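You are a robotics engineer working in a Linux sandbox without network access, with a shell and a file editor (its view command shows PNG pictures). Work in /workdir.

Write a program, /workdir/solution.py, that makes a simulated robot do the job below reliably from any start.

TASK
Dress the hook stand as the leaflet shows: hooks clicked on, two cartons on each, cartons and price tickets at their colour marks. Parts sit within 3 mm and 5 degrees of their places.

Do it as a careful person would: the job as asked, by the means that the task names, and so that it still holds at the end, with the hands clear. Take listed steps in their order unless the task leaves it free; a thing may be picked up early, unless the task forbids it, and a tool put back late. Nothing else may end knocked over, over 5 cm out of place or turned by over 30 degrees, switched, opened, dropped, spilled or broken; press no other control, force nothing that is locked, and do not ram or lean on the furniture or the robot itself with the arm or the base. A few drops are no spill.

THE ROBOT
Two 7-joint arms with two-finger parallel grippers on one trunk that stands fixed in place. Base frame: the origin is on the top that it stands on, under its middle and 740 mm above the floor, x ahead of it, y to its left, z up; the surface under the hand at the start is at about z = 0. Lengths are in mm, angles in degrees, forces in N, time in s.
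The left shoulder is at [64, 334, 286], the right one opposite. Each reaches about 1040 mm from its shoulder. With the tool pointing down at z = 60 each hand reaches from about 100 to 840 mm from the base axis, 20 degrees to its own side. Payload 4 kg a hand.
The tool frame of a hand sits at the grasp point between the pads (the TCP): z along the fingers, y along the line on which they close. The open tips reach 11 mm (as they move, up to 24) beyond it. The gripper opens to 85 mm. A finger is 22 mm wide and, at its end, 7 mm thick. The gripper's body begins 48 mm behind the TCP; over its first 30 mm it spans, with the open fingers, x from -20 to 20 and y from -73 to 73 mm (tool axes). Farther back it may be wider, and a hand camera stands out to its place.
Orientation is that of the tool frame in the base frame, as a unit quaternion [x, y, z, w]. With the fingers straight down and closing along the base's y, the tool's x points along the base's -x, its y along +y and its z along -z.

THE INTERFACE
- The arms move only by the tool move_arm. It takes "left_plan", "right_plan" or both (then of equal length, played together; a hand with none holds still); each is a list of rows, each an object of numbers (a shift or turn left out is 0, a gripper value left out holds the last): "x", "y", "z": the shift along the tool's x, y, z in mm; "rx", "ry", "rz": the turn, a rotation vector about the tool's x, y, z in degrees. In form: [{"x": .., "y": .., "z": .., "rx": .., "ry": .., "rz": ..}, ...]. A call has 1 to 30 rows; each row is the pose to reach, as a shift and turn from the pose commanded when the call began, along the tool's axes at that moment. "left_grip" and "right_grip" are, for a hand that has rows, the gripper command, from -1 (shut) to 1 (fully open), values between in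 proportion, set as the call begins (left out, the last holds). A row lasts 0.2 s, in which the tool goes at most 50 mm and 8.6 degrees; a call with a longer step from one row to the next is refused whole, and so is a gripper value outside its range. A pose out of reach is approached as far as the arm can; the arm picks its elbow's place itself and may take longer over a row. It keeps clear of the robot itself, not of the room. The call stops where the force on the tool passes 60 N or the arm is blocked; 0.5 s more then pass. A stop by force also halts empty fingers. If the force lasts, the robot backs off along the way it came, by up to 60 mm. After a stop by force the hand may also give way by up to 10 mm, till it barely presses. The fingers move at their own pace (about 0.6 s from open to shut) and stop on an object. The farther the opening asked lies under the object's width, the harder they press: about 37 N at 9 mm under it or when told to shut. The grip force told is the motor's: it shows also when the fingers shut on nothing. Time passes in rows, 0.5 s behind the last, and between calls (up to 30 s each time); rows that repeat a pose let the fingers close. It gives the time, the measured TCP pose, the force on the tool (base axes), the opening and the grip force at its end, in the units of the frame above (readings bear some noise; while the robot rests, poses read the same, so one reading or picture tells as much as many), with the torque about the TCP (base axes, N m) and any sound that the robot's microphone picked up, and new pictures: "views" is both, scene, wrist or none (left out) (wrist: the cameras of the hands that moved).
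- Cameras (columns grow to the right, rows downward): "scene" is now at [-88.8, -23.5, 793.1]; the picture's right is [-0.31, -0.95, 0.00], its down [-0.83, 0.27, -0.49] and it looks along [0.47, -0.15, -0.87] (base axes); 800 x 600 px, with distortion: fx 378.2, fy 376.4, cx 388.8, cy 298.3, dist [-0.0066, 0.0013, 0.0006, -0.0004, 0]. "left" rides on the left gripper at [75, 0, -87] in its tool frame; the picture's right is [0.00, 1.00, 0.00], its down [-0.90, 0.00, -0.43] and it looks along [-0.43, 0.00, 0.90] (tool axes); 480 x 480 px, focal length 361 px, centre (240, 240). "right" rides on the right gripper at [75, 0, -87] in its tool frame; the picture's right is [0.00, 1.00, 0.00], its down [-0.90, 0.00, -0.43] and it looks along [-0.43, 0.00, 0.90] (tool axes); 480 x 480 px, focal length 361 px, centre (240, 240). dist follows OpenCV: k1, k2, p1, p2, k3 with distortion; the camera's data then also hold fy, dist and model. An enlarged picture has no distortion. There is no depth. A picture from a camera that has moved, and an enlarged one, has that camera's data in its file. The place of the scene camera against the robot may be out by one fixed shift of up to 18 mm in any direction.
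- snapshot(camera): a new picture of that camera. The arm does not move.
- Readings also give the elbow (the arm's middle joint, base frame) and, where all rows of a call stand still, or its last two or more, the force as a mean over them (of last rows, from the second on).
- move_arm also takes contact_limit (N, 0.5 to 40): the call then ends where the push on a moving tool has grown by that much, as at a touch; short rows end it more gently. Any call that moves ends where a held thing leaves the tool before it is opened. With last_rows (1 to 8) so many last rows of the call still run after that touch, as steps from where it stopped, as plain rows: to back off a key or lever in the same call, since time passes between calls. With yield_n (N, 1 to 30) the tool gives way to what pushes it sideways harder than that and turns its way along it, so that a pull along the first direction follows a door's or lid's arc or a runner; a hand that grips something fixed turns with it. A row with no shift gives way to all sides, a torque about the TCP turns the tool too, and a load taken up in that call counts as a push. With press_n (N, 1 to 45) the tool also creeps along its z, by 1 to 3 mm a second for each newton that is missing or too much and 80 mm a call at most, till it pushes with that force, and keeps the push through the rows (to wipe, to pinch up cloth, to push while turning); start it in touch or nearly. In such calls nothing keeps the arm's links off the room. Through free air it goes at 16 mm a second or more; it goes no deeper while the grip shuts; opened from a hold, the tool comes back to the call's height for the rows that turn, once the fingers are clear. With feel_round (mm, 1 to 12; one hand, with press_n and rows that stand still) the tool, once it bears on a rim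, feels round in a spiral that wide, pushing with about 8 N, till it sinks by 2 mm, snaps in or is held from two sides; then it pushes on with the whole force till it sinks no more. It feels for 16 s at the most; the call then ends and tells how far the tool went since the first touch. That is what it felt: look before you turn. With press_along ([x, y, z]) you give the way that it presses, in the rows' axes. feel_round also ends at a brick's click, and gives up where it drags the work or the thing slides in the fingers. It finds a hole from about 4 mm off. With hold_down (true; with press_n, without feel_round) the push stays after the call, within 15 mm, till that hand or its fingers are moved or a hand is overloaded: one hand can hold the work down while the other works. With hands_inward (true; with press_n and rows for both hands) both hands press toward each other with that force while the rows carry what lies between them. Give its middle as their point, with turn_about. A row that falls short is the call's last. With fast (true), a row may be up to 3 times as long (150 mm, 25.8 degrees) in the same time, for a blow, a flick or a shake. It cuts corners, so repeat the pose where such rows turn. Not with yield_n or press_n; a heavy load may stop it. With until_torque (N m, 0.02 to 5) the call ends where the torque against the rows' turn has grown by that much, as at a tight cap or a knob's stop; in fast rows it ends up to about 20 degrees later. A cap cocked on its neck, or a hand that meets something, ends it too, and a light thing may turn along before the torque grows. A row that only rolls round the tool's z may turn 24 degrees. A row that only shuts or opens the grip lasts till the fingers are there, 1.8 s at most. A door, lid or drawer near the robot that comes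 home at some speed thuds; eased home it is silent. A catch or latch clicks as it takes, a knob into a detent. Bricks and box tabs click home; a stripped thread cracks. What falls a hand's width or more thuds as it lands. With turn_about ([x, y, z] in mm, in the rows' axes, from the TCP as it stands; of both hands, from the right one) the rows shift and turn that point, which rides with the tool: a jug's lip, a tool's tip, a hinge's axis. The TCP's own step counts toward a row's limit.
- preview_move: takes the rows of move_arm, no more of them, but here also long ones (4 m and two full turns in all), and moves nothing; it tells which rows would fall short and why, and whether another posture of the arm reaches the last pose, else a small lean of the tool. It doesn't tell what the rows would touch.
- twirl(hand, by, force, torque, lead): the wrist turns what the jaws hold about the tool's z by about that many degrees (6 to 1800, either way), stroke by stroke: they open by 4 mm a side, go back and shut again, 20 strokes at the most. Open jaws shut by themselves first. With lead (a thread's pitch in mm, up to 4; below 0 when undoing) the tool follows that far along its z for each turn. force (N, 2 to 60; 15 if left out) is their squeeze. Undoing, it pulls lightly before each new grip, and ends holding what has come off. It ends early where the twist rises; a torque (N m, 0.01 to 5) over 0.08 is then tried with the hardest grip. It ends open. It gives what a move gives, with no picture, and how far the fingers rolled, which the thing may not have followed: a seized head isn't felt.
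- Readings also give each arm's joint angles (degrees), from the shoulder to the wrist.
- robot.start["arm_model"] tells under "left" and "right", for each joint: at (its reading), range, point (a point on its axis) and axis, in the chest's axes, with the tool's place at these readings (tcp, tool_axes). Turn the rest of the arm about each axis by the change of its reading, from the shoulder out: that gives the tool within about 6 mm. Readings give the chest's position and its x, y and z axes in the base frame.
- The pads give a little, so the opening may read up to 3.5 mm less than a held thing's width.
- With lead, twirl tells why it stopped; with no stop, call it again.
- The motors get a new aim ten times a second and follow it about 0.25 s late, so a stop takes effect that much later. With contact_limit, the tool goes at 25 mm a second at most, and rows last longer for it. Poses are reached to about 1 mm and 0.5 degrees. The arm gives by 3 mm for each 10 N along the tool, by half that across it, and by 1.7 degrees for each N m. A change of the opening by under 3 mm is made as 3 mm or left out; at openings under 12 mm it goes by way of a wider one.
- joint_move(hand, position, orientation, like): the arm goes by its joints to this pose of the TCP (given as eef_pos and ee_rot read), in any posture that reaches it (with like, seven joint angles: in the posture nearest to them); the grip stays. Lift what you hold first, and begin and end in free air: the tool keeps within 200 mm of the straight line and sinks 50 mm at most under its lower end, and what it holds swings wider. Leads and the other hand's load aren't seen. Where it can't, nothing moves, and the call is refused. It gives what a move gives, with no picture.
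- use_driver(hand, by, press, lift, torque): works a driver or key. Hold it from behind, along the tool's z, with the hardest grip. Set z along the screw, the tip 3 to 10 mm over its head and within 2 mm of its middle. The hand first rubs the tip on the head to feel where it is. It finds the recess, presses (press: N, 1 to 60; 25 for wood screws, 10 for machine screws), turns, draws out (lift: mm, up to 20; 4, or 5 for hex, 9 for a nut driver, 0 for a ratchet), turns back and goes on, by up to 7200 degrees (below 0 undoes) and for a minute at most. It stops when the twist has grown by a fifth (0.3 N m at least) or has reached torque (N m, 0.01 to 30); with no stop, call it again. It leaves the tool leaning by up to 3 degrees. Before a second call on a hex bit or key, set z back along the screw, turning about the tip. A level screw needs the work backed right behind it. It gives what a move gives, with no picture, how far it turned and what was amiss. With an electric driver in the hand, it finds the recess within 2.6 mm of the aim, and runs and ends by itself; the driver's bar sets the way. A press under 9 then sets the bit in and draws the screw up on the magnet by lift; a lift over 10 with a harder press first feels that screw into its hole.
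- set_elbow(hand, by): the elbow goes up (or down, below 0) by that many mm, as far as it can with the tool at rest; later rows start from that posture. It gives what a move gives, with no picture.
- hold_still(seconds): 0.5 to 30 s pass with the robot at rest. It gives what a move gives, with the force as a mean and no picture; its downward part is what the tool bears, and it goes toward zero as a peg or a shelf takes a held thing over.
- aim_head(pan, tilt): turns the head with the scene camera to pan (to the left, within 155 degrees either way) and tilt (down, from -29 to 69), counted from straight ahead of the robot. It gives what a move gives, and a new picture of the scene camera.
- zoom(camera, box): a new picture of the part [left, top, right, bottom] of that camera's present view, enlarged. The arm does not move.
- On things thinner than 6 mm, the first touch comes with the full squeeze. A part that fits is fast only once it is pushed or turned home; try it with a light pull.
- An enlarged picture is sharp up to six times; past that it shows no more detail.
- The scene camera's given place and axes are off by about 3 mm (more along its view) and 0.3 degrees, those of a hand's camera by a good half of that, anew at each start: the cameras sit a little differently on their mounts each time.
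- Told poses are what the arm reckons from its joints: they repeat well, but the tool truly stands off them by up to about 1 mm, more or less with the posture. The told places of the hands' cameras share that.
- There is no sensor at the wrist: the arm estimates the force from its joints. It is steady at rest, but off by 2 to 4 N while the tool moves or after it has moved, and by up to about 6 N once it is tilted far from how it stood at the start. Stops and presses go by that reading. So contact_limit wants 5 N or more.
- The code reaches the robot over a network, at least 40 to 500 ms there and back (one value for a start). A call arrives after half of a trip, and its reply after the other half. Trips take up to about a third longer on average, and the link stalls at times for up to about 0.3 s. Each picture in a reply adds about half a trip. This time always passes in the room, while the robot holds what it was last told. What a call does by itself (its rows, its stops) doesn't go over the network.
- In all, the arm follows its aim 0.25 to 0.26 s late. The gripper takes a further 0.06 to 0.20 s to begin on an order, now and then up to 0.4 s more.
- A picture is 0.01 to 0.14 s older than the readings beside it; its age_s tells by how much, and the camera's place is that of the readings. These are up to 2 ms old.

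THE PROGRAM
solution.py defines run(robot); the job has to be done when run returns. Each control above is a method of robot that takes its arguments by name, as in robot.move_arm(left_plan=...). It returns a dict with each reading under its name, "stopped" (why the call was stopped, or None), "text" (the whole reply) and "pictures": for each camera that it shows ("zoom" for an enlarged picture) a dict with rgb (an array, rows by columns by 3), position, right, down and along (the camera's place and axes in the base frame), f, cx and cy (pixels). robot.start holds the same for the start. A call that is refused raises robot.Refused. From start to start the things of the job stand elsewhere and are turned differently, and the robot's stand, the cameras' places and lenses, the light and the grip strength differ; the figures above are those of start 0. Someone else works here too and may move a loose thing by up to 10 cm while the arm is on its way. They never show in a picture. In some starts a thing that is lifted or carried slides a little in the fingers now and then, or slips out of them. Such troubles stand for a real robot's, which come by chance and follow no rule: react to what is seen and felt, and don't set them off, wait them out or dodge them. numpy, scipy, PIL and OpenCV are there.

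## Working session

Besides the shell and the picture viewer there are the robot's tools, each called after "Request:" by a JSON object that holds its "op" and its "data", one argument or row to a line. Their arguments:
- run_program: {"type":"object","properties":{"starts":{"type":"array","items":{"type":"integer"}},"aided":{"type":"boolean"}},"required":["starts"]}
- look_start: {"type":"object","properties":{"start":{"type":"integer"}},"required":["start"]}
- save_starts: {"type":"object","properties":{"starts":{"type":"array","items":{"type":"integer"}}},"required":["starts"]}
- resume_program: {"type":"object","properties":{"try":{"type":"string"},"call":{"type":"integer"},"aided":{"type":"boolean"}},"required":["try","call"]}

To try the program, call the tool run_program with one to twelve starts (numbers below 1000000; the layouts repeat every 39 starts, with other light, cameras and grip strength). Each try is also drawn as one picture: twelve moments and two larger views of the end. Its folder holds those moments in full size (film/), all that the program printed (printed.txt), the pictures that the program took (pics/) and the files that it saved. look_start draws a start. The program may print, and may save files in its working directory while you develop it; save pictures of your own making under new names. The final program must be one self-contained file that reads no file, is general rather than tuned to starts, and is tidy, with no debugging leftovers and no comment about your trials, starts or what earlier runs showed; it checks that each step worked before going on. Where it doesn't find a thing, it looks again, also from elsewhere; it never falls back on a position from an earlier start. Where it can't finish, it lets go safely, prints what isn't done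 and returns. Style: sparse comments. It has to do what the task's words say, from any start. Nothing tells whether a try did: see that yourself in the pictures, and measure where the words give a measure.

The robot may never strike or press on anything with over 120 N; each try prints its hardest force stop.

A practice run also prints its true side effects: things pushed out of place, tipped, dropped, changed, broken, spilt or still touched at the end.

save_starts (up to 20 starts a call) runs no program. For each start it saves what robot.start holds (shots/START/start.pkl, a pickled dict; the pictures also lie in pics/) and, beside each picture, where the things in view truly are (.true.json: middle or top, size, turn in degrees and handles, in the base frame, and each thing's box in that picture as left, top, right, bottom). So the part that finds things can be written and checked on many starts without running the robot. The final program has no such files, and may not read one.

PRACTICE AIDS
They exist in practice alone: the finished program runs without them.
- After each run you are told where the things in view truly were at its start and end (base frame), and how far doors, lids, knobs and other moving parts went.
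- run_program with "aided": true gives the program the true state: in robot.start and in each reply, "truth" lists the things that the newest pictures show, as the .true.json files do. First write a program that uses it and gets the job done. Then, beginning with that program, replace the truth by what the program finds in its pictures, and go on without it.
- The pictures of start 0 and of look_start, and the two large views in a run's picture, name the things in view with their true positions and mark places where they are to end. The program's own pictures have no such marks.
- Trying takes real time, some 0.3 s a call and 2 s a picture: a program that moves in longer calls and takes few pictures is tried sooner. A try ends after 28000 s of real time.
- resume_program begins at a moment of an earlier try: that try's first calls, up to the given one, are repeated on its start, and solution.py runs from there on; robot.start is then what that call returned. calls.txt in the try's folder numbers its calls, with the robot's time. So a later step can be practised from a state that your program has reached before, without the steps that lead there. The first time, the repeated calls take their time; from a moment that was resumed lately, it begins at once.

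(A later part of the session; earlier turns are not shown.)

```bash
cd /workdir && cat src/d_world.py
```

```text
# ---------------------------------------------------------------- what stands where

CELL, BARE_SHARE = 20.0, 0.2
GRID = np.stack(np.meshgrid(np.arange(-700, 900, CELL), np.arange(-1300, 1300, CELL), [0.0], indexing="ij"), -1)[:, :, 0]
CELLS = GRID.reshape(-1, 3)
RESTING, TIPPED = (5, 5, 0.7, 0.5, 0.5, 8), (5, 5, 0.7, 0.5, 12, 8)
LEANING, STUDIED = (6, 6, 5, 8, 8, 8), (1.5, 1.5, 0.7, 1, 1, 2)
HEAD_POLE = [box((-50, 50), (-48, 48), (0, 90)), box((-110, 82), (-30, 30), (80, 120)),
             box((-110, 22), (-25, 25), (115, 850))]


Hint = namedtuple("Hint", "paint view spot size")


class Part:
    """X is its pose if known; `on_stand` the same against the stand that bears it; `job` is set once it sits right."""

    def __init__(self, shape, paint):
        self.shape, self.paint = shape, paint
        self.X = self.on_stand = self.job = self.last_seen = None
        self.range, self.spread, self.tried = math.inf, RESTING, []
        self.unsearched, self.unstudied = np.ones((2, len(CELLS)))

    def forget(self):
        self.last_seen = self.last_seen if self.X is None else self.middle
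        self.X = self.on_stand = self.job = None
        self.unsearched, self.unstudied = np.ones((2, len(CELLS)))

    def odds(self, pockets):
        """How likely the part is at each cell, before any search."""
        spots = [(self.last_seen, 100, 80)] * (self.last_seen is not None)
        spots += [(P[:3, 3], 15, 40) for P in pockets if self.shape is TICKET]
        return 1 + sum(weight * np.exp(-np.linalg.norm((CELLS - spot)[:, :2], axis=1) / spread) for spot, weight, spread in spots)

    def is_fresh(self, tool):
        """A hold that has twice led nowhere isn't tried again."""
        return sum(max(apart(tool, old)) < 13 for old in self.tried) < 2

    @property
    def middle(self):
        return carry(self.X, self.shape.middle)


def pocket(shape, X):
    """The rack's pocket, none or one, in which a part stands."""
    racked = shape is TICKET and X[2, 2] > 0.9 and -4 < X[2, 3] - RACK_FLOOR < 2.5
    return [level(X @ pose(z=4.5), 0.0)] if racked else []


def rack(pockets):
    return [b for P in pockets for b in POCKET.at(P)]


def askew(shape, X):
    """How freely an upright part may have moved; a racked ticket can tip in its pocket."""
    return RESTING if shape.is_level(X) else TIPPED


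def lies_flat(shape, X):
    return shape is TICKET and X[2, 0] > 0.8


def find_stand(view, spots, blocks=NOTHING):
    """The stand, in any turn, with its middle near one of these spots."""
    hits = []
    for spot in spots:
        poses = [pose(*spot, 0, yaw) @ pose(-STAND.middle[0]) for yaw in range(0, 360, 15)]
        hits += match(STAND, "stand", view, poses, 70, count=2)
    hits = sorted(hits, key=lambda hit: -hit[0])[:8]
    fits = [fit(STAND, "stand", X, [view], (30, 30, 6, 0.3, 0.3, 12), 20, blocks=blocks) for _, X in hits]
    return max(fits, key=merit, default=Fit(None, 0.0, 0, 0.0))


def arm_boxes(working, folded):
    """From the two shoulders: the working arm's base, and the rest of the robot."""
    rest = [box((-48, 48), (-48, 48), (0, 170), pose(*folded[:2])), box((-130, 55), (-95, 95), (170, 800), pose(*folded[:2]))]
    return [box((-48, 48), (-48, 48), (0, 345), pose(*working[:2]))], HEAD_POLE + rest


class World:
    def __init__(self, stand, *shoulders):
        self.stand, self.shoulders = stand, shoulders
        self.own_base, self.robot = arm_boxes(*shoulders)
        self.parts = [Part(HOOK, "metal") for _ in STATIONS]
        self.parts += [Part(shape, colour) for shape in (CARTON, CARTON, TICKET) for colour in COLOURS]
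        self.bare, self.votes = None, np.zeros((2, len(CELLS)))
        self.top, self.room, self.strangers, self.pockets, self.colours = None, [], [], [], ()
        self.hints = []

    def swapped(self):
        """The same world with the other arm at work."""
        world = copy.copy(self)
        world.shoulders = self.shoulders[::-1]
        world.own_base, world.robot = arm_boxes(*world.shoulders)
        return world

    def known(self, without=()):
        return [part for part in self.parts if part.X is not None and part not in without]

    def things(self, without=()):
        return [b for part in self.known(without) for b in part.shape.solid.at(part.X)] + rack(self.pockets)

    def obstacles(self, without=()):
        fixed = self.robot + self.own_base + self.room + self.strangers
        return Boxes(STAND.solid.at(self.stand) + self.things(without) + fixed)

    def screens(self, without=()):
        """What may stand between a camera and a part."""
        seen = [b for part in self.known(without) for b in part.shape.drawn.at(part.X)]
        return seen + rack(self.pockets) + STAND.solid.at(self.stand) + HEAD_POLE + self.own_base

    def alike(self, part):
        """What else has this part's paint."""
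        boxes = [b for other in self.known([part]) if other.paint == part.paint for b in other.shape.drawn.at(other.X)]
        return Boxes(boxes + [mark for mark, colour in zip(Boxes(MARKS).at(self.stand), self.colours) if colour == part.paint])

    def set_stand(self, S):
        self.stand = S
        for part in self.parts:
            if part.on_stand is not None:
                part.X = S @ part.on_stand

    def marks(self, views, S):
        """For each station, how much of each colour its mark shows, summed over the points in view; and their number."""
        shown, count = np.zeros((len(STATIONS), len(COLOURS))), np.zeros(len(STATIONS))
        blocks = Boxes(self.things() + STAND.solid.at(S))
        for view, (i, (F, half)) in itertools.product(views, enumerate(MARKS)):
            points = carry(S @ F, [(x * half[0], y * half[1], 1) for x in (-0.5, 0.5) for y in np.linspace(-0.85, 0.85, 7)])
            uv = view.project(points[view.shows(points, blocks)])[0]
            if len(uv):
                shown[i] += [sample(view.paint(colour), uv).sum() for colour in COLOURS]
                count[i] += len(uv)
        return shown, count

    def depth_on_top(self, points):
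        """How far inside the top's outline the points lie."""
        low, high = self.top
        return np.minimum(points[..., :2] - low, high - points[..., :2]).min(-1)

    def chart(self, view):
        """Note where this view shows bare table; from that, the top's outline and what else stands on it."""
        uv, depth = view.project(CELLS)
        paint = cv2.blur(view.paint("table") * ramp(view.light, -0.9, -0.6), (7, 7))
        known = STAND.solid.at(self.stand) + self.things()
        seen = view.shows(CELLS, Boxes(known)) & (depth < 1100)
        self.votes += [seen & (sample(paint, uv) > 0.93), seen]
        self.bare = np.uint8(self.votes[0] > BARE_SHARE * self.votes[1]).reshape(GRID.shape[:2])
        _, labels, stats, _ = cv2.connectedComponentsWithStats(
            cv2.morphologyEx(self.bare, cv2.MORPH_OPEN, np.ones((3, 3))), connectivity=4)
        top = np.isin(labels, 1 + np.flatnonzero(stats[1:, cv2.CC_STAT_AREA] > 60))
        rows, columns = np.flatnonzero(top.sum(1) > 14), np.flatnonzero(top.sum(0) > 5)
        if not len(rows) or not len(columns):
            return
        low, high = GRID[rows[0], columns[0], :2] - CELL / 2, GRID[rows[-1], columns[-1], :2] + CELL / 2
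        self.top = low, high
        far, tall = 3000, (-100, 2000)
        self.room = [box((-far, low[0]), (-far, far), tall), box((-far, far), (-far, low[1] - 170), tall),
                     box((-far, far), (high[1] + 170, far), tall)]
        unseen = (self.depth_on_top(GRID) > 0) & (self.bare == 0)
        explained = Boxes(known + self.robot + self.own_base)
        unseen &= ~explained.crossed(ZENITH, CELLS, 1.0, 25.0).reshape(unseen.shape)
        unseen = cv2.morphologyEx(np.uint8(unseen), cv2.MORPH_OPEN, np.ones((5, 5)))
        unseen = cv2.morphologyEx(unseen, cv2.MORPH_CLOSE, np.ones((7, 7)))
        self.strangers = []
        for x, row in zip(GRID[:, 0, 0], unseen):
            ends = GRID[0, :, 1][np.flatnonzero(np.diff(row, prepend=0))].reshape(-1, 2) - CELL / 2
            self.strangers += [box((x - CELL / 2, x + CELL / 2), ys, (0, 280)) for ys in ends]

    def in_sight(self, view, spots=CELLS + (0, 0, 20)):
        """The spots at which this view would show a part well."""
        near = np.linalg.norm(spots - view.eye, axis=1) < 570
        near[near] = view.shows(spots[near], Boxes(self.screens()), 40)
        return near

    def open_ground(self):
        taken = Boxes(self.robot + self.own_base + self.strangers).crossed(ZENITH, CELLS)
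        return (self.depth_on_top(CELLS) > 0) * np.where(taken, 0.2, 1.0)

    def likely(self, parts):
        """How much each cell is worth searching for these parts."""
        return sum(part.odds(self.pockets) * part.unsearched for part in parts) * self.open_ground()

    def lead(self, parts):
        """The likeliest patch that may be one of these parts, if it is worth more than a search."""
        ground = self.open_ground()
        odds = {paint: ground * sum(part.odds(self.pockets) * part.unstudied for part in parts if part.paint == paint)
                for paint in {part.paint for part in parts}}

        def worth(hint):
            near = odds[hint.paint][np.linalg.norm((CELLS - hint.spot)[:, :2], axis=1) < 35]
            return near.mean() * hint.size ** 2 * (0.3 if hint.paint == "metal" else 1.0) if len(near) else 0.0

        best = max((hint for hint in self.hints if hint.paint in odds), key=worth, default=None)
        return best if best and worth(best) > 0.02 * self.likely(parts).max() else None

    def measure(self, part, X, views, reach=6.0, spread=None):
        X = raised(X, RACK_FLOOR - X[2, 3]) if pocket(part.shape, X) and spread != LEANING else X
        blocks = Boxes(self.screens([part]) + rack(pocket(part.shape, X)))
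        return fit(part.shape, part.paint, X, views, spread or part.spread, reach, blocks=blocks, alike=self.alike(part))

    def measure_stand(self, view, reach):
        blocks = Boxes(self.things() + HEAD_POLE + self.own_base)
        return fit(STAND, "stand", self.stand, [view], (reach, reach, 0.7, 0.15, 0.15, reach / 4), reach, blocks=blocks)

    def note_pockets(self, view):
        """The rack's pockets are kept in mind when their tickets have gone, for as long as the rack is there."""
        filled = [P for part in self.known() for P in pocket(part.shape, part.X)]
        self.pockets = filled + [P for P in self.pockets if all(apart(P, Q)[0] > 18 for Q in filled)
                                 and share_round(view, "table", P[:3, 3], (8, 16)) < 0.7]

    def check(self, view, skip=()):
        """Measure anew the loose parts in this view, and forget those that have gone."""
        for part in self.known(skip):
            distance = np.linalg.norm(part.middle - view.eye)
            if part.on_stand is not None or distance > 600 or not view.shows(part.middle[None], border=0)[0]:
                continue
            result = self.measure(part, part.X, [view], 3.0)
            if not is_sound(result, part.shape):
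                result = max(result, self.measure(part, part.X, [view], 7.0), key=merit)
            gone = result.fill < (0.15 if part.shape is HOOK else -0.4) or distance < 330 and result.support < 0.4
            if is_sound(result, part.shape):
                if distance < min(part.range + 30, 350) or part.shape.differs(part.X, result.X) > 7:
                    part.X, part.range = result.X, distance
            elif gone and result.seen > 25 and shows_face(view, part.shape, part.X):
                note("  lost", part.paint, six(part.X), np.round(result[1:], 2))
                part.forget()

    def search(self, views, skip=()):
        """Look in the last view for the parts whose places aren't known. One that hasn't been seen before
        stands upright, and must agree with all the views; any other patch is noted, to be studied."""
        view = views[-1]
        for paint in (*COLOURS, "metal"):
            self.hints = [hint for hint in self.hints if hint.paint != paint or not self.in_sight(view, hint.spot[None])[0]]
            for spot, size in self.blobs(view, paint) if self.missing(paint, skip) else ():
                hidden = self.explained(view, paint)
                if sample(hidden, spot[None])[0] > 0.5:
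                    continue
                kinds = {part.shape: part for part in self.missing(paint, skip) if part.last_seen is None}.values()
                found = [(result, part) for part in kinds for result in self.identify(views, part, spot, hidden)]
                if found:
                    result, part = max(found, key=lambda pair: merit(pair[0]))
                    self.enter(part, result.X, view, askew(part.shape, result.X))
                    note("  found", len(part.shape.points), paint, six(part.X), np.round(result[1:], 2))
                else:
                    self.hints.append(Hint(paint, view, view.ground(spot, 20.0), size))
        self.note_pockets(view)
        passed = np.where(self.in_sight(view), 0.25, 1.0)
        for part in self.parts:
            part.unsearched *= passed

    def missing(self, paint, skip=()):
        return [part for part in self.parts if part.paint == paint and part.X is None and part not in skip]

    def enter(self, part, X, view, spread):
        part.X, part.range, part.spread = X, np.linalg.norm(carry(X, part.shape.middle) - view.eye), spread
        if part.shape is CARTON and X[2, 2] > 0.9 and X[2, 3] > 50 and self.on_plate(X[:3, 3]):
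            part.on_stand = inv(self.stand) @ X
        self.hints = [hint for hint in self.hints if hint.paint != part.paint
                      or not Boxes(part.shape.solid.at(X)).crossed(hint.view.eye, hint.spot[None], 2.0, 8.0)[0]]

    def explained(self, view, paint):
        """The pixels where known things, or things too bulky for a part, may show this paint."""
        stand = STAND.solid.at(self.stand)
        boxes = [b for part in self.known() if paint in ("metal", part.paint) for b in part.shape.solid.at(part.X)]
        rows, columns = np.mgrid[2:view.size[1]:4, 2:view.size[0]:4]
        other = np.max([view.paint(name) for name in ("table", "wood", *COLOURS)], axis=0) < 0.5
        other = np.uint8(other & (view.mask(view.outline(stand), grow=3) + view.fingers == 0))[rows, columns]
        scale = view.focal[0] / np.linalg.norm(view.ground(view.centre) - view.eye) / 4
        other = cv2.morphologyEx(cv2.morphologyEx(other, cv2.MORPH_OPEN, disc(1)), cv2.MORPH_CLOSE, disc(math.ceil(14 * scale)))
        bulk = cv2.dilate(cv2.morphologyEx(other, cv2.MORPH_OPEN, disc(math.ceil(30 * scale))), disc(1))
        if paint in HUES:
            known = view.mask(view.outline(boxes + Boxes(MARKS).at(self.stand)), grow=3)
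        else:
            known = view.mask(view.outline(boxes + stand[1:]), grow=2) | view.fingers
            ground = view.ground(np.stack([columns.ravel(), rows.ravel()], 1))
            bulk |= ((self.depth_on_top(ground) < 12) | Boxes(self.robot + self.own_base).crossed(view.eye, ground)).reshape(rows.shape)
        return np.float32(known | cv2.resize(bulk, tuple(view.size), interpolation=cv2.INTER_NEAREST))

    def shown(self, view, paint):
        """The pixels that show this paint with nothing known to account for it."""
        if paint in HUES:
            return cv2.morphologyEx(view.paint(paint), cv2.MORPH_CLOSE, disc(4)) * (1 - self.explained(view, paint))
        plate = view.mask(view.outline(STAND.solid.at(self.stand)[:1]), grow=2)
        marks = view.mask(view.outline(Boxes(MARKS).at(self.stand)), grow=3)
        painted = sum(view.paint(colour) for colour in COLOURS).clip(0, 1)
        dark = np.median(view.light[plate > 0]) if plate.any() else 0.0
        silver = view.paint("metal") * np.where(plate, ramp(view.light - dark, 0.35, 0.55), 1.0)
        fine = view.fine * (1 - view.mask(view.outline(rack(self.pockets)), grow=3))
        return np.float32(np.maximum(fine, silver) * (1 - cv2.dilate(painted, disc(4)) * (1 - marks)) * (1 - self.explained(view, paint)))

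    def blobs(self, view, paint):
        """Patches that could be a part of this paint: their middles and sizes (up to 1), the plainest first."""
        shown = self.shown(view, paint)
        if paint == "metal":
            scale = view.focal[0] / view.eye[2]
            density = cv2.GaussianBlur(shown, (0, 0), 17 * scale)
            peaks = (density == cv2.dilate(density, np.ones((int(50 * scale),) * 2))) & (density > 0.06)
            middles, sizes = np.argwhere(peaks)[:, ::-1] + 0.5, np.minimum(density[peaks] / 0.3, 1)
            spots = view.ground(middles, 12.0)
        else:
            _, _, stats, middles = cv2.connectedComponentsWithStats(np.uint8(shown > 0.5))
            middles = middles[1:] + 0.5
            spots = view.ground(middles, 25.0)
            area = stats[1:, cv2.CC_STAT_AREA] * (view.project(spots)[1] / view.focal[0]) ** 2
            sizes = np.minimum(area / 900, 1) * (area > 100) * (area < 16000)
        distance = np.linalg.norm(spots - view.eye, axis=1)
        worth = sizes * (distance < 650) * (self.depth_on_top(spots) > -30) / distance ** 2
        worth *= np.where(view.shows(spots, border=30), 1, 0.1)
        ranked = (i for i in np.argsort(-worth) if worth[i] > 0)
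        return [(middles[i], sizes[i]) for i in ranked
                if self.on_plate(spots[i], 60) or share_round(view, "table", spots[i], (50, 65)) > 0.2][:8]

    def on_plate(self, points, margin=0.0):
        return np.all(np.abs(carry(inv(self.stand), points)[..., :2] - (50, 0)) < np.array([85, 190]) + margin, axis=-1)

    def can_be(self, shape, X):
        """No part is sunk into the table or the plate."""
        return Boxes([TABLE, STAND.solid.at(self.stand)[0]]).clearance(carry(X, shape.hull), 0.0) > -(4 if shape is HOOK else 2.5)

    def identify(self, views, part, spot, hidden):
        """Upright poses in which the part may be the patch at this spot of the last view."""
        view, shape = views[-1], part.shape
        rest = pose(z=RACK_FLOOR) if shape is TICKET else shape.rests[0]
        x, y, z = view.ground(spot, carry(rest, shape.middle)[2])
        if shape is TICKET and share_round(view, "wood", (x, y, z), (12, 24, 34)) < 0.1:
            return
        poses = [pose(x, y, 0, yaw) @ rest for yaw in range(0, 360 // len(shape.twins), 6 if shape is HOOK else 12)]
        for score, X in match(shape, part.paint, view, poses, 38, hidden, 4):
            if score < 0.35:
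                continue
            X = self.measure(part, X, [view], 3.0 if shape is HOOK else 6.0, RESTING).X
            near = [v for v in views if np.linalg.norm(v.eye - X[:3, 3]) < 620]
            if any(v.shows(carry(X, shape.hull)).mean() > 0.85 for v in near):
                result = self.measure(part, X, near, 4.0, RESTING)
                if shape is TICKET and result.support < 0.85:
                    other = self.measure(part, X, near, 6.0, TIPPED)
                    result = other if merit(other) > merit(result) + 0.08 else result
                if is_sound(result, shape) and (shape is not TICKET or shows_rack(view, result.X[:3, 3])):
                    yield result

    def carve(self, views, paint, spot):
        """A cloud of cubes round a spot, each with the views' votes for and against this paint;
        its corner, and the middle and size (in cubes) of its thickest lump."""
        cubes, pro, con, screens = CUBES + (*spot[:2], 0), 0.0, 0.0, Boxes(self.screens())
        for view in views:
            shown = cv2.dilate(self.shown(view, paint), disc(1))
            unclear = np.max([shown, self.explained(view, paint), view.fingers, view.body(paint) * (paint in HUES)], axis=0)
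            uv, depth = view.project(cubes)
            pro = pro + sample(shown, uv)
            con = con + sample(np.float32(1 - unclear), uv) * (depth < sample(view.depths(screens), uv) + 8)
        cloud = (pro - 1.5 * con) / np.maximum(pro + con, max(2, 0.6 * len(views)))
        cloud[self.on_plate(cubes) & (cubes[..., 2] < PLATE - 1)] = -1
        solid = np.float32(cloud > 0.55)
        nearness = np.exp(-(np.linalg.norm(cubes - spot, axis=-1) / 90) ** 2)
        peak = cubes[np.unravel_index((ndimage.gaussian_filter(solid, 5) * nearness).argmax(), solid.shape)]
        lump = cubes[(solid > 0) & (np.linalg.norm(cubes - peak, axis=-1) < 75)]
        return cloud, cubes[0, 0, 0], lump.mean(0) if len(lump) else spot, len(lump)

    def lying(self, part, view, spot):
        """For each side that the part can lie on, its likeliest pose on the table or the plate near this spot."""
        floor, hidden = pose(*spot[:2], PLATE * self.on_plate(spot)), self.explained(view, part.paint)
        turns = ([floor @ pose(yaw=yaw) @ rest for yaw in range(0, 360, 8)] for rest in part.shape.rests)
        return [hit for poses in turns for hit in match(part.shape, part.paint, view, poses, 40, hidden, 1) if hit[0] > 0.35]

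    def make_out(self, views, paint, cloud, corner, centre):
        """Enter the missing part that this lump is, however it lies."""
        found = []
        for part in {part.shape: part for part in sorted(self.missing(paint), key=lambda p: p.last_seen is not None)}.values():
            for score, X in nestle(part.shape, cloud, corner, centre) + self.lying(part, views[-1], centre):
                if score > 0.2:
                    result = self.measure(part, X, views, 5.0, LEANING)
                    result = self.measure(part, result.X, views, 3.0, LEANING)
                    note("  try", len(part.shape.points), round(score, 2), six(X), six(result.X), np.round(result[1:], 2))
                    good = is_sound(result, part.shape) or len(views) > 3 and is_likely(result, part.shape)
                    if good and self.can_be(part.shape, result.X):
                        found.append((merit(result) + 0.3 * score + 0.3 * (part.shape is CARTON), result.X, part))
        if found:
            _, X, part = max(found, key=lambda item: item[0])
            X = max((X @ twin for twin in part.shape.twins), key=lambda Y: Y[2, 0])
            if part.shape is TICKET:
                screens = Boxes(self.screens())
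                view = max(views, key=lambda v: face_on(v, X) * v.shows(carry(X, TICKET.inner), screens).mean() ** 2)
                X = right_way_up(view, X, screens)
            self.enter(part, X, views[-1], STUDIED)
            note("  made out", len(part.shape.points), paint, six(part.X))
        return bool(found)


def face_on(view, X):
    return abs(unit(carry(inv(X), view.eye) - TICKET.middle)[0])


def shows_face(view, shape, X):
    """A ticket can't be measured edge on."""
    return shape is not TICKET or face_on(view, X) > 0.25


def parallax(views, point):
    rays = unit(np.array([view.eye for view in views]) - point)
    return math.degrees(math.acos(min((rays @ rays.T).min(), 1.0)))


def share_round(view, paint, spot, radii):
    """The share of a paint on these rings round a spot."""
    rings = np.array([pose(*spot[:2], 4, yaw) @ (r, 0, 0, 1) for r in radii for yaw in range(0, 360, 12)])[:, :3]
    rings = rings[view.shows(rings)]
    return sample(view.paint(paint), view.project(rings)[0]).mean() if len(rings) else 0.0


def shows_rack(view, spot):
    return share_round(view, "wood", spot, (10, 16, 22)) > max(0.1, 2 * share_round(view, "table", spot, (10, 16, 22)))


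def is_sound(result, shape):
    """Whether a fit is good enough to tell a new find."""
    if shape is HOOK:
        return result.support + result.fill > 1.25 and result.fill > 0.5 and result.seen > 90
    return result.support > 0.62 and merit(result) > 0.92 and result.seen > 40


def is_likely(result, shape):
    """Whether a fit is good enough to confirm a part where it is expected."""
    if shape is HOOK:
        return result.fill > 0.45 and result.support > max(0.35, min(0.5, 1.15 - result.fill))
    return result.support > 0.5 and result.fill > 0.2
```

```bash
cd /workdir && cat src/e_plan.py
```

```text
# ---------------------------------------------------------------- planning

Hold = namedtuple("Hold", "tool width cost")
Job = namedtuple("Job", "name step shape paint goal near")
Descent = namedtuple("Descent", "ease opening way")
Plan = namedtuple("Plan", "action part worth X hold descent spot", defaults=[None] * 5)
LAYER = 100.0
RELEASE = {HOOK: 12.0, CARTON: 9.0, TICKET: 9.0}
HOOK_LET_GO = 12.0
ARCS = sorted(itertools.product((0, 30, 70, 120, 180, 260), (0, 60, -60, 130, -130, 220, -220), (3.0, 0.4)),
              key=lambda arc: arc[0] + 0.4 * abs(arc[1]) - 15 * arc[2])


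def holds(shape, width, centre, depth, leans, best=None, turn=0.0, cost=0.0, about=np.eye(4)):
    """Tool poses in a part's frame with the tips `depth` beyond the centre and the camera on either side."""
    balls, found = hand_balls(width + 6), []
    for lean, back in itertools.product(leans, (0, 1)):
        tool = about @ pose(*centre, yaw=turn, pitch=lean, roll=180) @ pose(z=depth - tip_reach(width), yaw=180 * back)
        if shape.solid.clearance(carry(tool, balls[:, :3]), balls[:, 3]) > 1:
            found.append(Hold(tool, width, cost if best is None else cost + abs(lean - best) / 5 + 4 * back))
    return found


def flat_holds(leans, best=None, width=50, roll=0):
    """For a ticket that lies on its face: the fingers' lower corners reach down to what it lies on."""
    found = []
    for lean in leans:
        sine, cosine = math.sin(math.radians(lean)), math.cos(math.radians(lean))
        z = np.clip(17 * cosine / 0.6, -14, 14) - 11 * sine * np.clip(cosine / 0.6, -1, 1)
        found += holds(TICKET, width, (11 * abs(cosine) - 1.7, 0, z), 0, [lean], best, cost=6, about=pose(z=19, roll=roll))
    return found


def loop_holds(s):
    """For a hook with no room round its clip: by the loop, as it lies on the table, faces up or stands on edge."""
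    found = holds(HOOK, 20, carry(LOOP, (s, 0, 0)), 5, np.arange(120, 241, 10), cost=2)
    for lean in (25, 32, 39, 46, -25, -32):
        centre = carry(LOOP, (s, 0, 11 * abs(math.sin(math.radians(lean))) - WIRE))
        found += holds(HOOK, 20, centre, 0, [lean - WIRE_SLOPE], cost=2)
    for roll in (90, -90):
        found += holds(HOOK, 2 * WIRE, (0, 0, 0), 4, np.arange(-45, 46, 15), cost=4, about=LOOP @ pose(s, roll=roll))
    return found


def clip_holds():
    """Across each of the clip's three widths, from all round; and by its corners, to turn it over."""
    found = holds(HOOK, 30, (0, 0, 20), 4, ROUND) + holds(HOOK, 14.3, (0, 0, 22), 4, ROUND, turn=90)
    found += holds(HOOK, 28, (0, 0, 0), 3, ROUND, about=pose(z=14, roll=90))
    found += holds(HOOK, 30, (5, 0, 22), 0, np.arange(36, 73, 4), cost=2)
    found += holds(HOOK, 30, (5, 0, 14), 0, np.arange(112, 145, 4), cost=2)
    for side in (1, -1):
        found += holds(HOOK, 14.3, (0, 12 * side, 21), 0, side * np.arange(116, 141, 4), turn=90, cost=4)
    return found


ROUND = np.arange(-180, 180, 4.0)
FITTING = {HOOK: holds(HOOK, 30, (1.2, 0, 24), 3.7, np.arange(-5, 45, 2.5), 20),
           CARTON: holds(CARTON, 54, (1, 0, 60), 12, np.arange(15, 46, 2.5), 20)
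           + holds(CARTON, 54, (3, 0, 54), 6, np.arange(35, 53, 2.5), 45, cost=7),
           TICKET: holds(TICKET, 50, (0, 0, 31), 7.8, np.arange(17.5, 56, 2.5), 30)}
FLAT = flat_holds(np.arange(35, 56, 2.5), 47.5)
ANY = {HOOK: clip_holds() + loop_holds(35) + loop_holds(55),
       CARTON: [*holds(CARTON, 54, (0, 0, 58), 12, ROUND), *holds(CARTON, 54, (0, 0, 50), 1, ROUND),
                *holds(CARTON, 22, (0, 0, 56), 12, ROUND, turn=90)],
       TICKET: [*holds(TICKET, 50, (0, 0, 31), 7.8, ROUND), *holds(TICKET, 50, (0, 0, 7), 7.8, ROUND, cost=4),
                *(hold for y in (-14, 0, 14) for hold in holds(TICKET, 3, (0, y, 32), 8, ROUND, turn=90))]}
ANY_FLAT = flat_holds(np.arange(40, 141, 5)) + flat_holds(np.arange(40, 141, 5), width=38, roll=90)
DRAG_GAP = 6.0


def any_holds(shape, X):
    return [hold for hold in (ANY_FLAT if lies_flat(shape, X) else ANY[shape]) if (X @ hold.tool)[2, 2] < -0.3]


def presses(shape, X, front):
    """Holds in which the finger tips merely bear on top of a part, at its middle or toward its near edge."""
    middle, solid, balls = carry(X, shape.middle), Boxes(shape.solid.at(X)), hand_balls(DRAG_GAP)
    spots = middle + [(x, y, 0) for x, y in itertools.product(range(-51, 52, 3), repeat=2)]
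    tops = np.array([solid.heights(spots + shift) for shift in ((0, 0, 0), (3, 0, 0), (-3, 0, 0), (0, 3, 0), (0, -3, 0))])
    spots[:, 2] = tops[0]
    spots = spots[tops.min(0) > tops.max(0).clip(0) - 2.5]
    for out, side in itertools.product((0, 12, 25, 200) if len(spots) else (), front + np.arange(0, 360, 15)):
        spot = spots[np.linalg.norm((spots - pose(*middle, side)[:3] @ (out, 0, 0, 1))[:, :2], axis=1).argmin()]
        for lean, back in itertools.product((10, 25, 35, 45, 50, 55), (0, 180)):
            tool = pose(*spot, side, lean, 180) @ pose(-10.5, 0, -tip_reach(DRAG_GAP), back)
            if solid.clearance(carry(tool, balls[:, :3]), balls[:, 3]) > -2:
                yield Hold(inv(X) @ tool, 0.0, 0.0)


def hanging(x, y):
    """A carton that hangs by its eye this far out on a seated hook."""
    top = carry(LOOP, (0, 0, WIRE))[2] + (x - LOOP[0, 3]) * math.tan(math.radians(WIRE_SLOPE))
    return pose(x, y, HOOK_SEAT + top - EYE_TOP)


def jobs_for(colours):
    """The leaflet's steps: each part's goal on the stand, and the pose from which it is fitted."""
    stations = list(zip(STATIONS, colours))
    jobs = [Job(f"hook at the {colour} mark", 0, HOOK, "metal", pose(0, y, HOOK_SEAT), pose(0, y, HOOK_SEAT + 35))
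            for y, colour in stations]
    for step, x, row in zip((1, 2), CARTON_X, ("back", "front")):
        jobs += [Job(f"{row} {colour} carton", step, CARTON, colour, hanging(x, y), raised(hanging(HOOK_TIP + 16, y), 3.5))
                 for y, colour in stations]
    return jobs + [Job(f"{colour} ticket", 3, TICKET, colour, pose(SLOT_X, y, PLATE), pose(SLOT_X, y, SLOT_TOP + 9))
                   for y, colour in stations]


def load_balls(shape, in_hand):
    return np.column_stack([carry(in_hand, shape.hull), np.full(len(shape.hull), 2.0)])


def lowest(tools, balls):
    return (carry(tools, balls[:, :3])[..., 2] - balls[:, 3]).min(-1)


def sets_down(hold, rest):
    """Whether a part so held can be set down on this side."""
    return (rest @ hold.tool)[2, 2] < -0.6 and lowest(rest @ hold.tool, hand_balls(hold.width)) > -1.5


def hover(tool, balls, margin=15.0):
    """The tool straight above this pose, clear of the parts on the table."""
    return raised(tool, max(LAYER + margin - lowest(tool, balls), 50))


def poses_along(way, step=15.0):
    return np.array([way[0], *(M for A, B in zip(way, way[1:]) for M in line(A, B, step))])


class Planner:
    """Finds poses and ways that keep the arm, the hand and its load clear of everything known.
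    What this arm sets down may be taken on by the arm of the `partner`."""

    def __init__(self, reach, world, without=(), partner=None):
        self.reach, self.world, self.without, self.partner = reach, world, without, partner
        self.obstacles = Boxes([*world.obstacles(without), TABLE])
        self.tall = Boxes(HEAD_POLE + world.room + world.strangers + STAND.solid.at(world.stand))

    def gap(self, tools, balls):
        tools = np.reshape(tools, (-1, 4, 4))
        return min(self.obstacles.clearance(carry(tools, balls[:, :3]), balls[:, 3]),
                   self.tall.clearance(self.reach.links(tools), 50.0))

    def arc(self, A, B, balls, loaded, options=ARCS):
        """The lowest clear arc from A to B, above all that may stand on the table, also where the hand cuts its corners;
        if that can be, not close round the shoulder, and with a load not near the top's edge."""
        ends = np.array([A, B])
        room = min(2.0, self.reach.room(ends) - 1)
        floor = min(LAYER + 5, lowest(ends, balls).min() - 3)
        inside = min(120.0, self.world.depth_on_top(ends[:, :3, 3]).min()) - 10 if loaded else -math.inf
        lean = min(-2.0, self.reach.lean(ends) - 4)
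        tight = [self.gap(end, balls) - 2 for end in ends]

        def is_clear(poses):
            away = np.linalg.norm(poses[:, None, :3, 3] - ends[:, :3, 3], axis=2)
            return all(self.gap(M, balls) > margin for M, margin in zip(poses, np.minimum(20.0, (tight + 0.1 * away).min(1))))

        best, least = None, math.inf
        for rise, bulge, slope in options:
            way = self.reach.arc(A, B, ends[:, 2, 3].max() + rise, slope, bulge)
            fault = max(lean - self.reach.lean(way), (inside - self.world.depth_on_top(way[:, :3, 3]).min()) / 4, 0.0)
            if fault < least - 2 * (fault > 0) and self.reach.room(way) > room and lowest(way, balls).min() > floor and is_clear(way):
                rows = [A, *paced([A, *way], STRIDE, self.reach), B]
                if is_clear(np.array([between(P, Q, 0.5) for P, Q in zip(rows, rows[2:])])):
                    best, least = way, fault
            if not least:
                break
        return best

    def route(self, A, B, balls, loaded, came_from, detour=False):
        """One arc from A to B; or else arcs by way of a pose high before the shoulder, or of where the hand came from."""
        stops = [A, B, self.reach.home, came_from, raised(A, 90), raised(B, 90)]
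        arc = functools.cache(lambda i, j: self.arc(stops[i], stops[j], balls, loaded))
        for by in [(), (2,), (3,), (4, 5), (3, 2), (4, 2, 5)][detour:]:
            pairs = list(zip((0, *by), (*by, 1)))
            if (all(self.gap(stops[i], balls) > 10 and (i == 3 or self.reach.room(stops[i]) > 0) for i in by)
                    and all(arc(*pair) is not None for pair in pairs)):
                return [arc(*pair) for pair in pairs]
        return self.feel_out(A, B, balls, loaded)

    def feel_out(self, A, B, balls, loaded):
        """Grow plain arcs from both ends toward poses picked at random, until they meet."""
        chance, trees = np.random.default_rng(0), ([(A, [])], [(B, [])])
        direct = self.reach.arc(A, B, max(A[2, 3], B[2, 3]), 0.4, 0.0)
        for _ in range(1500):
            stray = chance.uniform((-220, -220, -60, -30, -30, -60), (220, 220, 220, 30, 30, 60)) * chance.uniform(0.2, 1)
            M = moved(direct[int(chance.beta(0.5, 0.5) * (len(direct) - 1))] @ twist([0, 0, 0, *stray[3:]]), stray[:3])
            if self.reach.room(M) < 2 or self.reach.lean(M) < -10 or lowest(M, balls) < LAYER + 8 or self.gap(M, balls) < 12:
                continue
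            for tree in trees:
                for near, arcs in sorted(tree, key=lambda node: np.dot(apart(node[0], M), (1, 3)) + 60 * len(node[1]))[:2]:
                    way = self.arc(near, M, balls, loaded, [(0, 0, 0.4), (0, 0, 3.0)])
                    if way is not None:
                        tree.append((M, [*arcs, np.array([near, *way])]))
                        break
            if trees[0][-1][0] is trees[1][-1][0]:
                return trees[0][-1][1] + [way[::-1] for way in trees[1][-1][1][::-1]]
        raise Trouble("there is no clear way")

    def descent(self, tool, width, load, extras=(22, 16, 10)):
        """How easily (up to 8; impossible below 1) the hand gets to this pose and takes the load away,
        with the opening and the way out: straight up, or first back along the fingers or level, never ending under the rail."""
        best = Descent(-math.inf, 0.0, None)
        snug = min(0.0, self.obstacles.clearance(carry(tool, load[:, :3]), load[:, 3])) - 1.5
        back, flat = -tool[:3, 2], -unit(tool[:3, 2] * (1, 1, 0))
        overhang = (RAIL_TOP - LAYER) * self.world.on_plate(tool[:3, 3], 60)
        exits = [(0, None), (14, 60 * back), (14, 130 * back), (14, 60 * flat), (14, 120 * flat), (3, 90 * back)]
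        for (lift, retreat), extra in itertools.product(exits, extras):
            balls = hand_balls(min(width + extra, FULL_GAP))
            ease = min(self.reach.room(tool) + 1, 8.0)
            ease = min(ease, self.gap(tool, balls)) if ease > 1 else ease
            if ease < -8:
                break
            if ease <= max(best.ease, 0):
                continue
            way = [tool] if retreat is None else [tool, raised(tool, lift), moved(raised(tool, lift), retreat)]
            way.append(hover(way[-1], balls))
            poses = poses_along([*way, raised(way[-1], overhang)])
            ease = min(ease, self.reach.room(poses_along(way)) + 1, self.gap(poses, balls))
            ease *= (0.8 + 0.2 * extra / extras[0]) * (1 if retreat is None else 0.9)
            if ease > best.ease and self.obstacles.clearance(carry(poses, load[:, :3]), load[:, 3]) > snug:
                best = Descent(ease, width + extra, way)
            if best.ease > 5:
                break
        return best

    def taking(self, shape, X, hold, **how):
        return self.descent(X @ hold.tool, hold.width, load_balls(shape, inv(hold.tool)), **how)

    def pressing(self, X, hold):
        return self.descent(X @ hold.tool, 0.0, hand_balls(0)[:1], (DRAG_GAP,))

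    def gate(self, job, tool):
        """The tool above the job's place, with the part clear of the whole stand."""
        return raised(self.world.stand @ job.near @ tool, RAIL_TOP + 25 - job.near[2, 3])

    def fitting(self, job, hold):
        """How easily the hand brings a part to its place and lets go."""
        S = self.world.stand
        near, goal = S @ job.near @ hold.tool, raised(S @ job.goal @ hold.tool, HOOK_LET_GO * (job.shape is HOOK))
        way = poses_along([self.gate(job, hold.tool), near, goal], 25)
        room = min(self.reach.room(way), 8.0)
        return room if room < 0 else min(room, 3 * self.gap(way, hand_balls(hold.width + RELEASE[job.shape])))

    def direct(self, part, X, job):
        """The best hold by which a part that lies at X goes straight to its place."""
        shape, best = part.shape, None
        for hold in sorted(FLAT if lies_flat(shape, X) else FITTING[shape], key=lambda h: h.cost):
            if best is not None and best.worth > 24 - hold.cost:
                break
            for Y in (X @ twin for twin in shape.twins if part.is_fresh(X @ twin @ hold.tool)):
                descent = self.taking(shape, Y, hold)
                fitting = self.fitting(job, hold) if descent.ease > 2.2 else 0
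                worth = 2 * descent.ease + fitting - hold.cost
                if fitting > 2 and (best is None or worth > best.worth):
                    best = Plan("fit", part, worth, Y, hold, descent)
        return best

    def free_spots(self, near):
        """Bare places, well apart and with room round them, the handiest first."""
        world, cells = self.world, GRID[::2, ::2].reshape(-1, 3)
        bare = cv2.erode(world.bare, np.ones((3, 3)))[::2, ::2].ravel() > 0
        out = np.linalg.norm((cells - self.reach.shoulder)[:, :2], axis=1)
        cells = cells[bare & (world.depth_on_top(cells) > 100) & (out > 250) & (out < 620)]
        things = world.obstacles(self.without)
        cost = [np.linalg.norm(cell - near) / 15 + abs(np.linalg.norm((cell - self.reach.shoulder)[:2]) - 420) / 8
                + max(self.reach.shoulder[0] - cell[0], 0) / 3 - things.clearance(cell[None] + (0, 0, 30), 50.0)
                for cell in cells]
        spots = []
        for cell in cells[np.argsort(cost)]:
            spots += [cell] * all(np.linalg.norm(cell - spot) > 70 for spot in spots)
        return spots[:20]

    def goes_on(self, part, X, job):
        """Whether a part that lies at X is easily taken to its place, or else turned toward upright."""
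        shape = part.shape
        if X[2, 2] > 0.9 or lies_flat(shape, X):
            plan = self.direct(part, X, job)
            return plan is not None and plan.worth > (16 if X[2, 2] > 0.9 else 4)
        better = [rest for rest in shape.rests if rest[2, 2] > X[2, 2] + 0.5]
        return any(self.taking(shape, X, hold).ease > 3.5 for hold in ANY[shape]
                   if (X @ hold.tool)[2, 2] < -0.5 and any(sets_down(hold, rest) for rest in better))

    def parking(self, part, hold, rest, spots, job):
        """Where the part, so held, can be set down on this side; with a job, so that it goes on from there."""
        if not sets_down(hold, rest):
            return None
        places = (pose(*cell, yaw + heading(self.world.stand)) @ rest
                  for cell, yaw in itertools.product(spots, (0, 25, -25, 180, 155, -155, 50, -50, 90, -90, 130, -130)))
        room = (Y for Y in places if self.taking(part.shape, raised(Y, 8), hold, extras=(14,)).ease > 5)
        return next((Y for Y in itertools.islice(room, 30)
                     if not job or self.goes_on(part, Y, job) or self.partner and self.partner.goes_on(part, Y, job)), None)

    def shifting(self, part, job):
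        """A hold by which the part can be set down elsewhere, upright if that can be, and so be taken anew."""
        shape, X = part.shape, part.X
        takes = [(self.taking(shape, X, hold), hold) for hold in any_holds(shape, X) if part.is_fresh(X @ hold.tool)]
        takes = sorted((take for take in takes if take[0].ease > 1),
                       key=lambda take: 3 * (X @ take[1].tool)[2, 2] - take[0].ease + take[1].cost)
        spots = self.free_spots(part.middle) if takes else ()
        options = itertools.product((job, None) if job else (None,), shape.rests)
        for onward, rest in sorted(options, key=lambda option: np.clip(round(X[2, 2] - option[1][2, 2]), -1, 1)):
            for descent, hold in [take for take in takes if sets_down(take[1], rest)][:4]:
                spot = self.parking(part, hold, rest, spots, onward)
                if spot is not None:
                    cost = (14 if rest[2, 2] > 0.9 else 24) + 10 * (onward is not job)
                    return Plan("shift", part, 2 * descent.ease - cost, X, hold, descent, spot)
        return None

    def room_at(self, tools, balls):
        room = self.reach.room(tools) + 1
        return room - 30 if room < 1 else min(room, self.gap(tools, balls))

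    def dragging(self, part):
        """A way to draw a part that can't be gripped, under the finger tips, to where there is more room for the hand."""
        world, shape, X, middle, balls = self.world, part.shape, part.X, part.middle, hand_balls(DRAG_GAP)
        front, on_plate = heading(world.stand), world.on_plate(middle)
        grips = any_holds(shape, X)[::1 if shape is TICKET else 3]
        tips = [hold for hold in presses(shape, X, front)
                if part.is_fresh(X @ hold.tool) and self.room_at(X @ hold.tool, balls) > 1.2]
        snug = min(2.0, self.obstacles.clearance(carry(raised(X, 4), shape.hull), 0.0) - 0.5)

        def room(Y):
            hand = max((self.room_at(Y @ hold.tool, hand_balls(hold.width + 16)) for hold in grips), default=-12)
            return np.clip(hand, -12, 4) + 0.1 * self.obstacles.clearance(carry(Y, shape.middle[None]) + (0, 0, 85), 0.0)

        ways, now = [], room(X)
        for x, y, turn in itertools.product(range(-90, 91, 15), (0, 25, -25, 55, -55), (0, 25, -25, 50, -50, 75, -75)):
            way = poses_along([X, pose(*middle, front) @ pose(x, y, 0, turn - front) @ moved(X, -middle)], 10)
            end = carry(way[-1], shape.middle)
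            if (tips and world.on_plate(end, -10 if on_plate else 10) == on_plate and world.depth_on_top(end) > 50
                    and self.obstacles.clearance(carry(way, shape.hull) + (0, 0, 4), 0.0) > snug):
                ways.append((room(way[-1]) - now - math.hypot(x, y) / 60 - abs(turn) / 40, way))
        for gain, way in sorted((item for item in ways if item[0] > 0.7), key=lambda item: -item[0])[:80]:
            for hold in tips[::1 + len(tips) // 100]:
                if self.room_at(way[-1] @ hold.tool, balls) > 1 and self.room_at(way @ hold.tool, balls) > 1:
                    there, back = (self.pressing(Y, hold) for Y in (X, way[-1]))
                    if min(there.ease, back.ease) > 0.8:
                        return Plan("drag", part, gain - 60, X, hold, there, way[-1])
        return None
```

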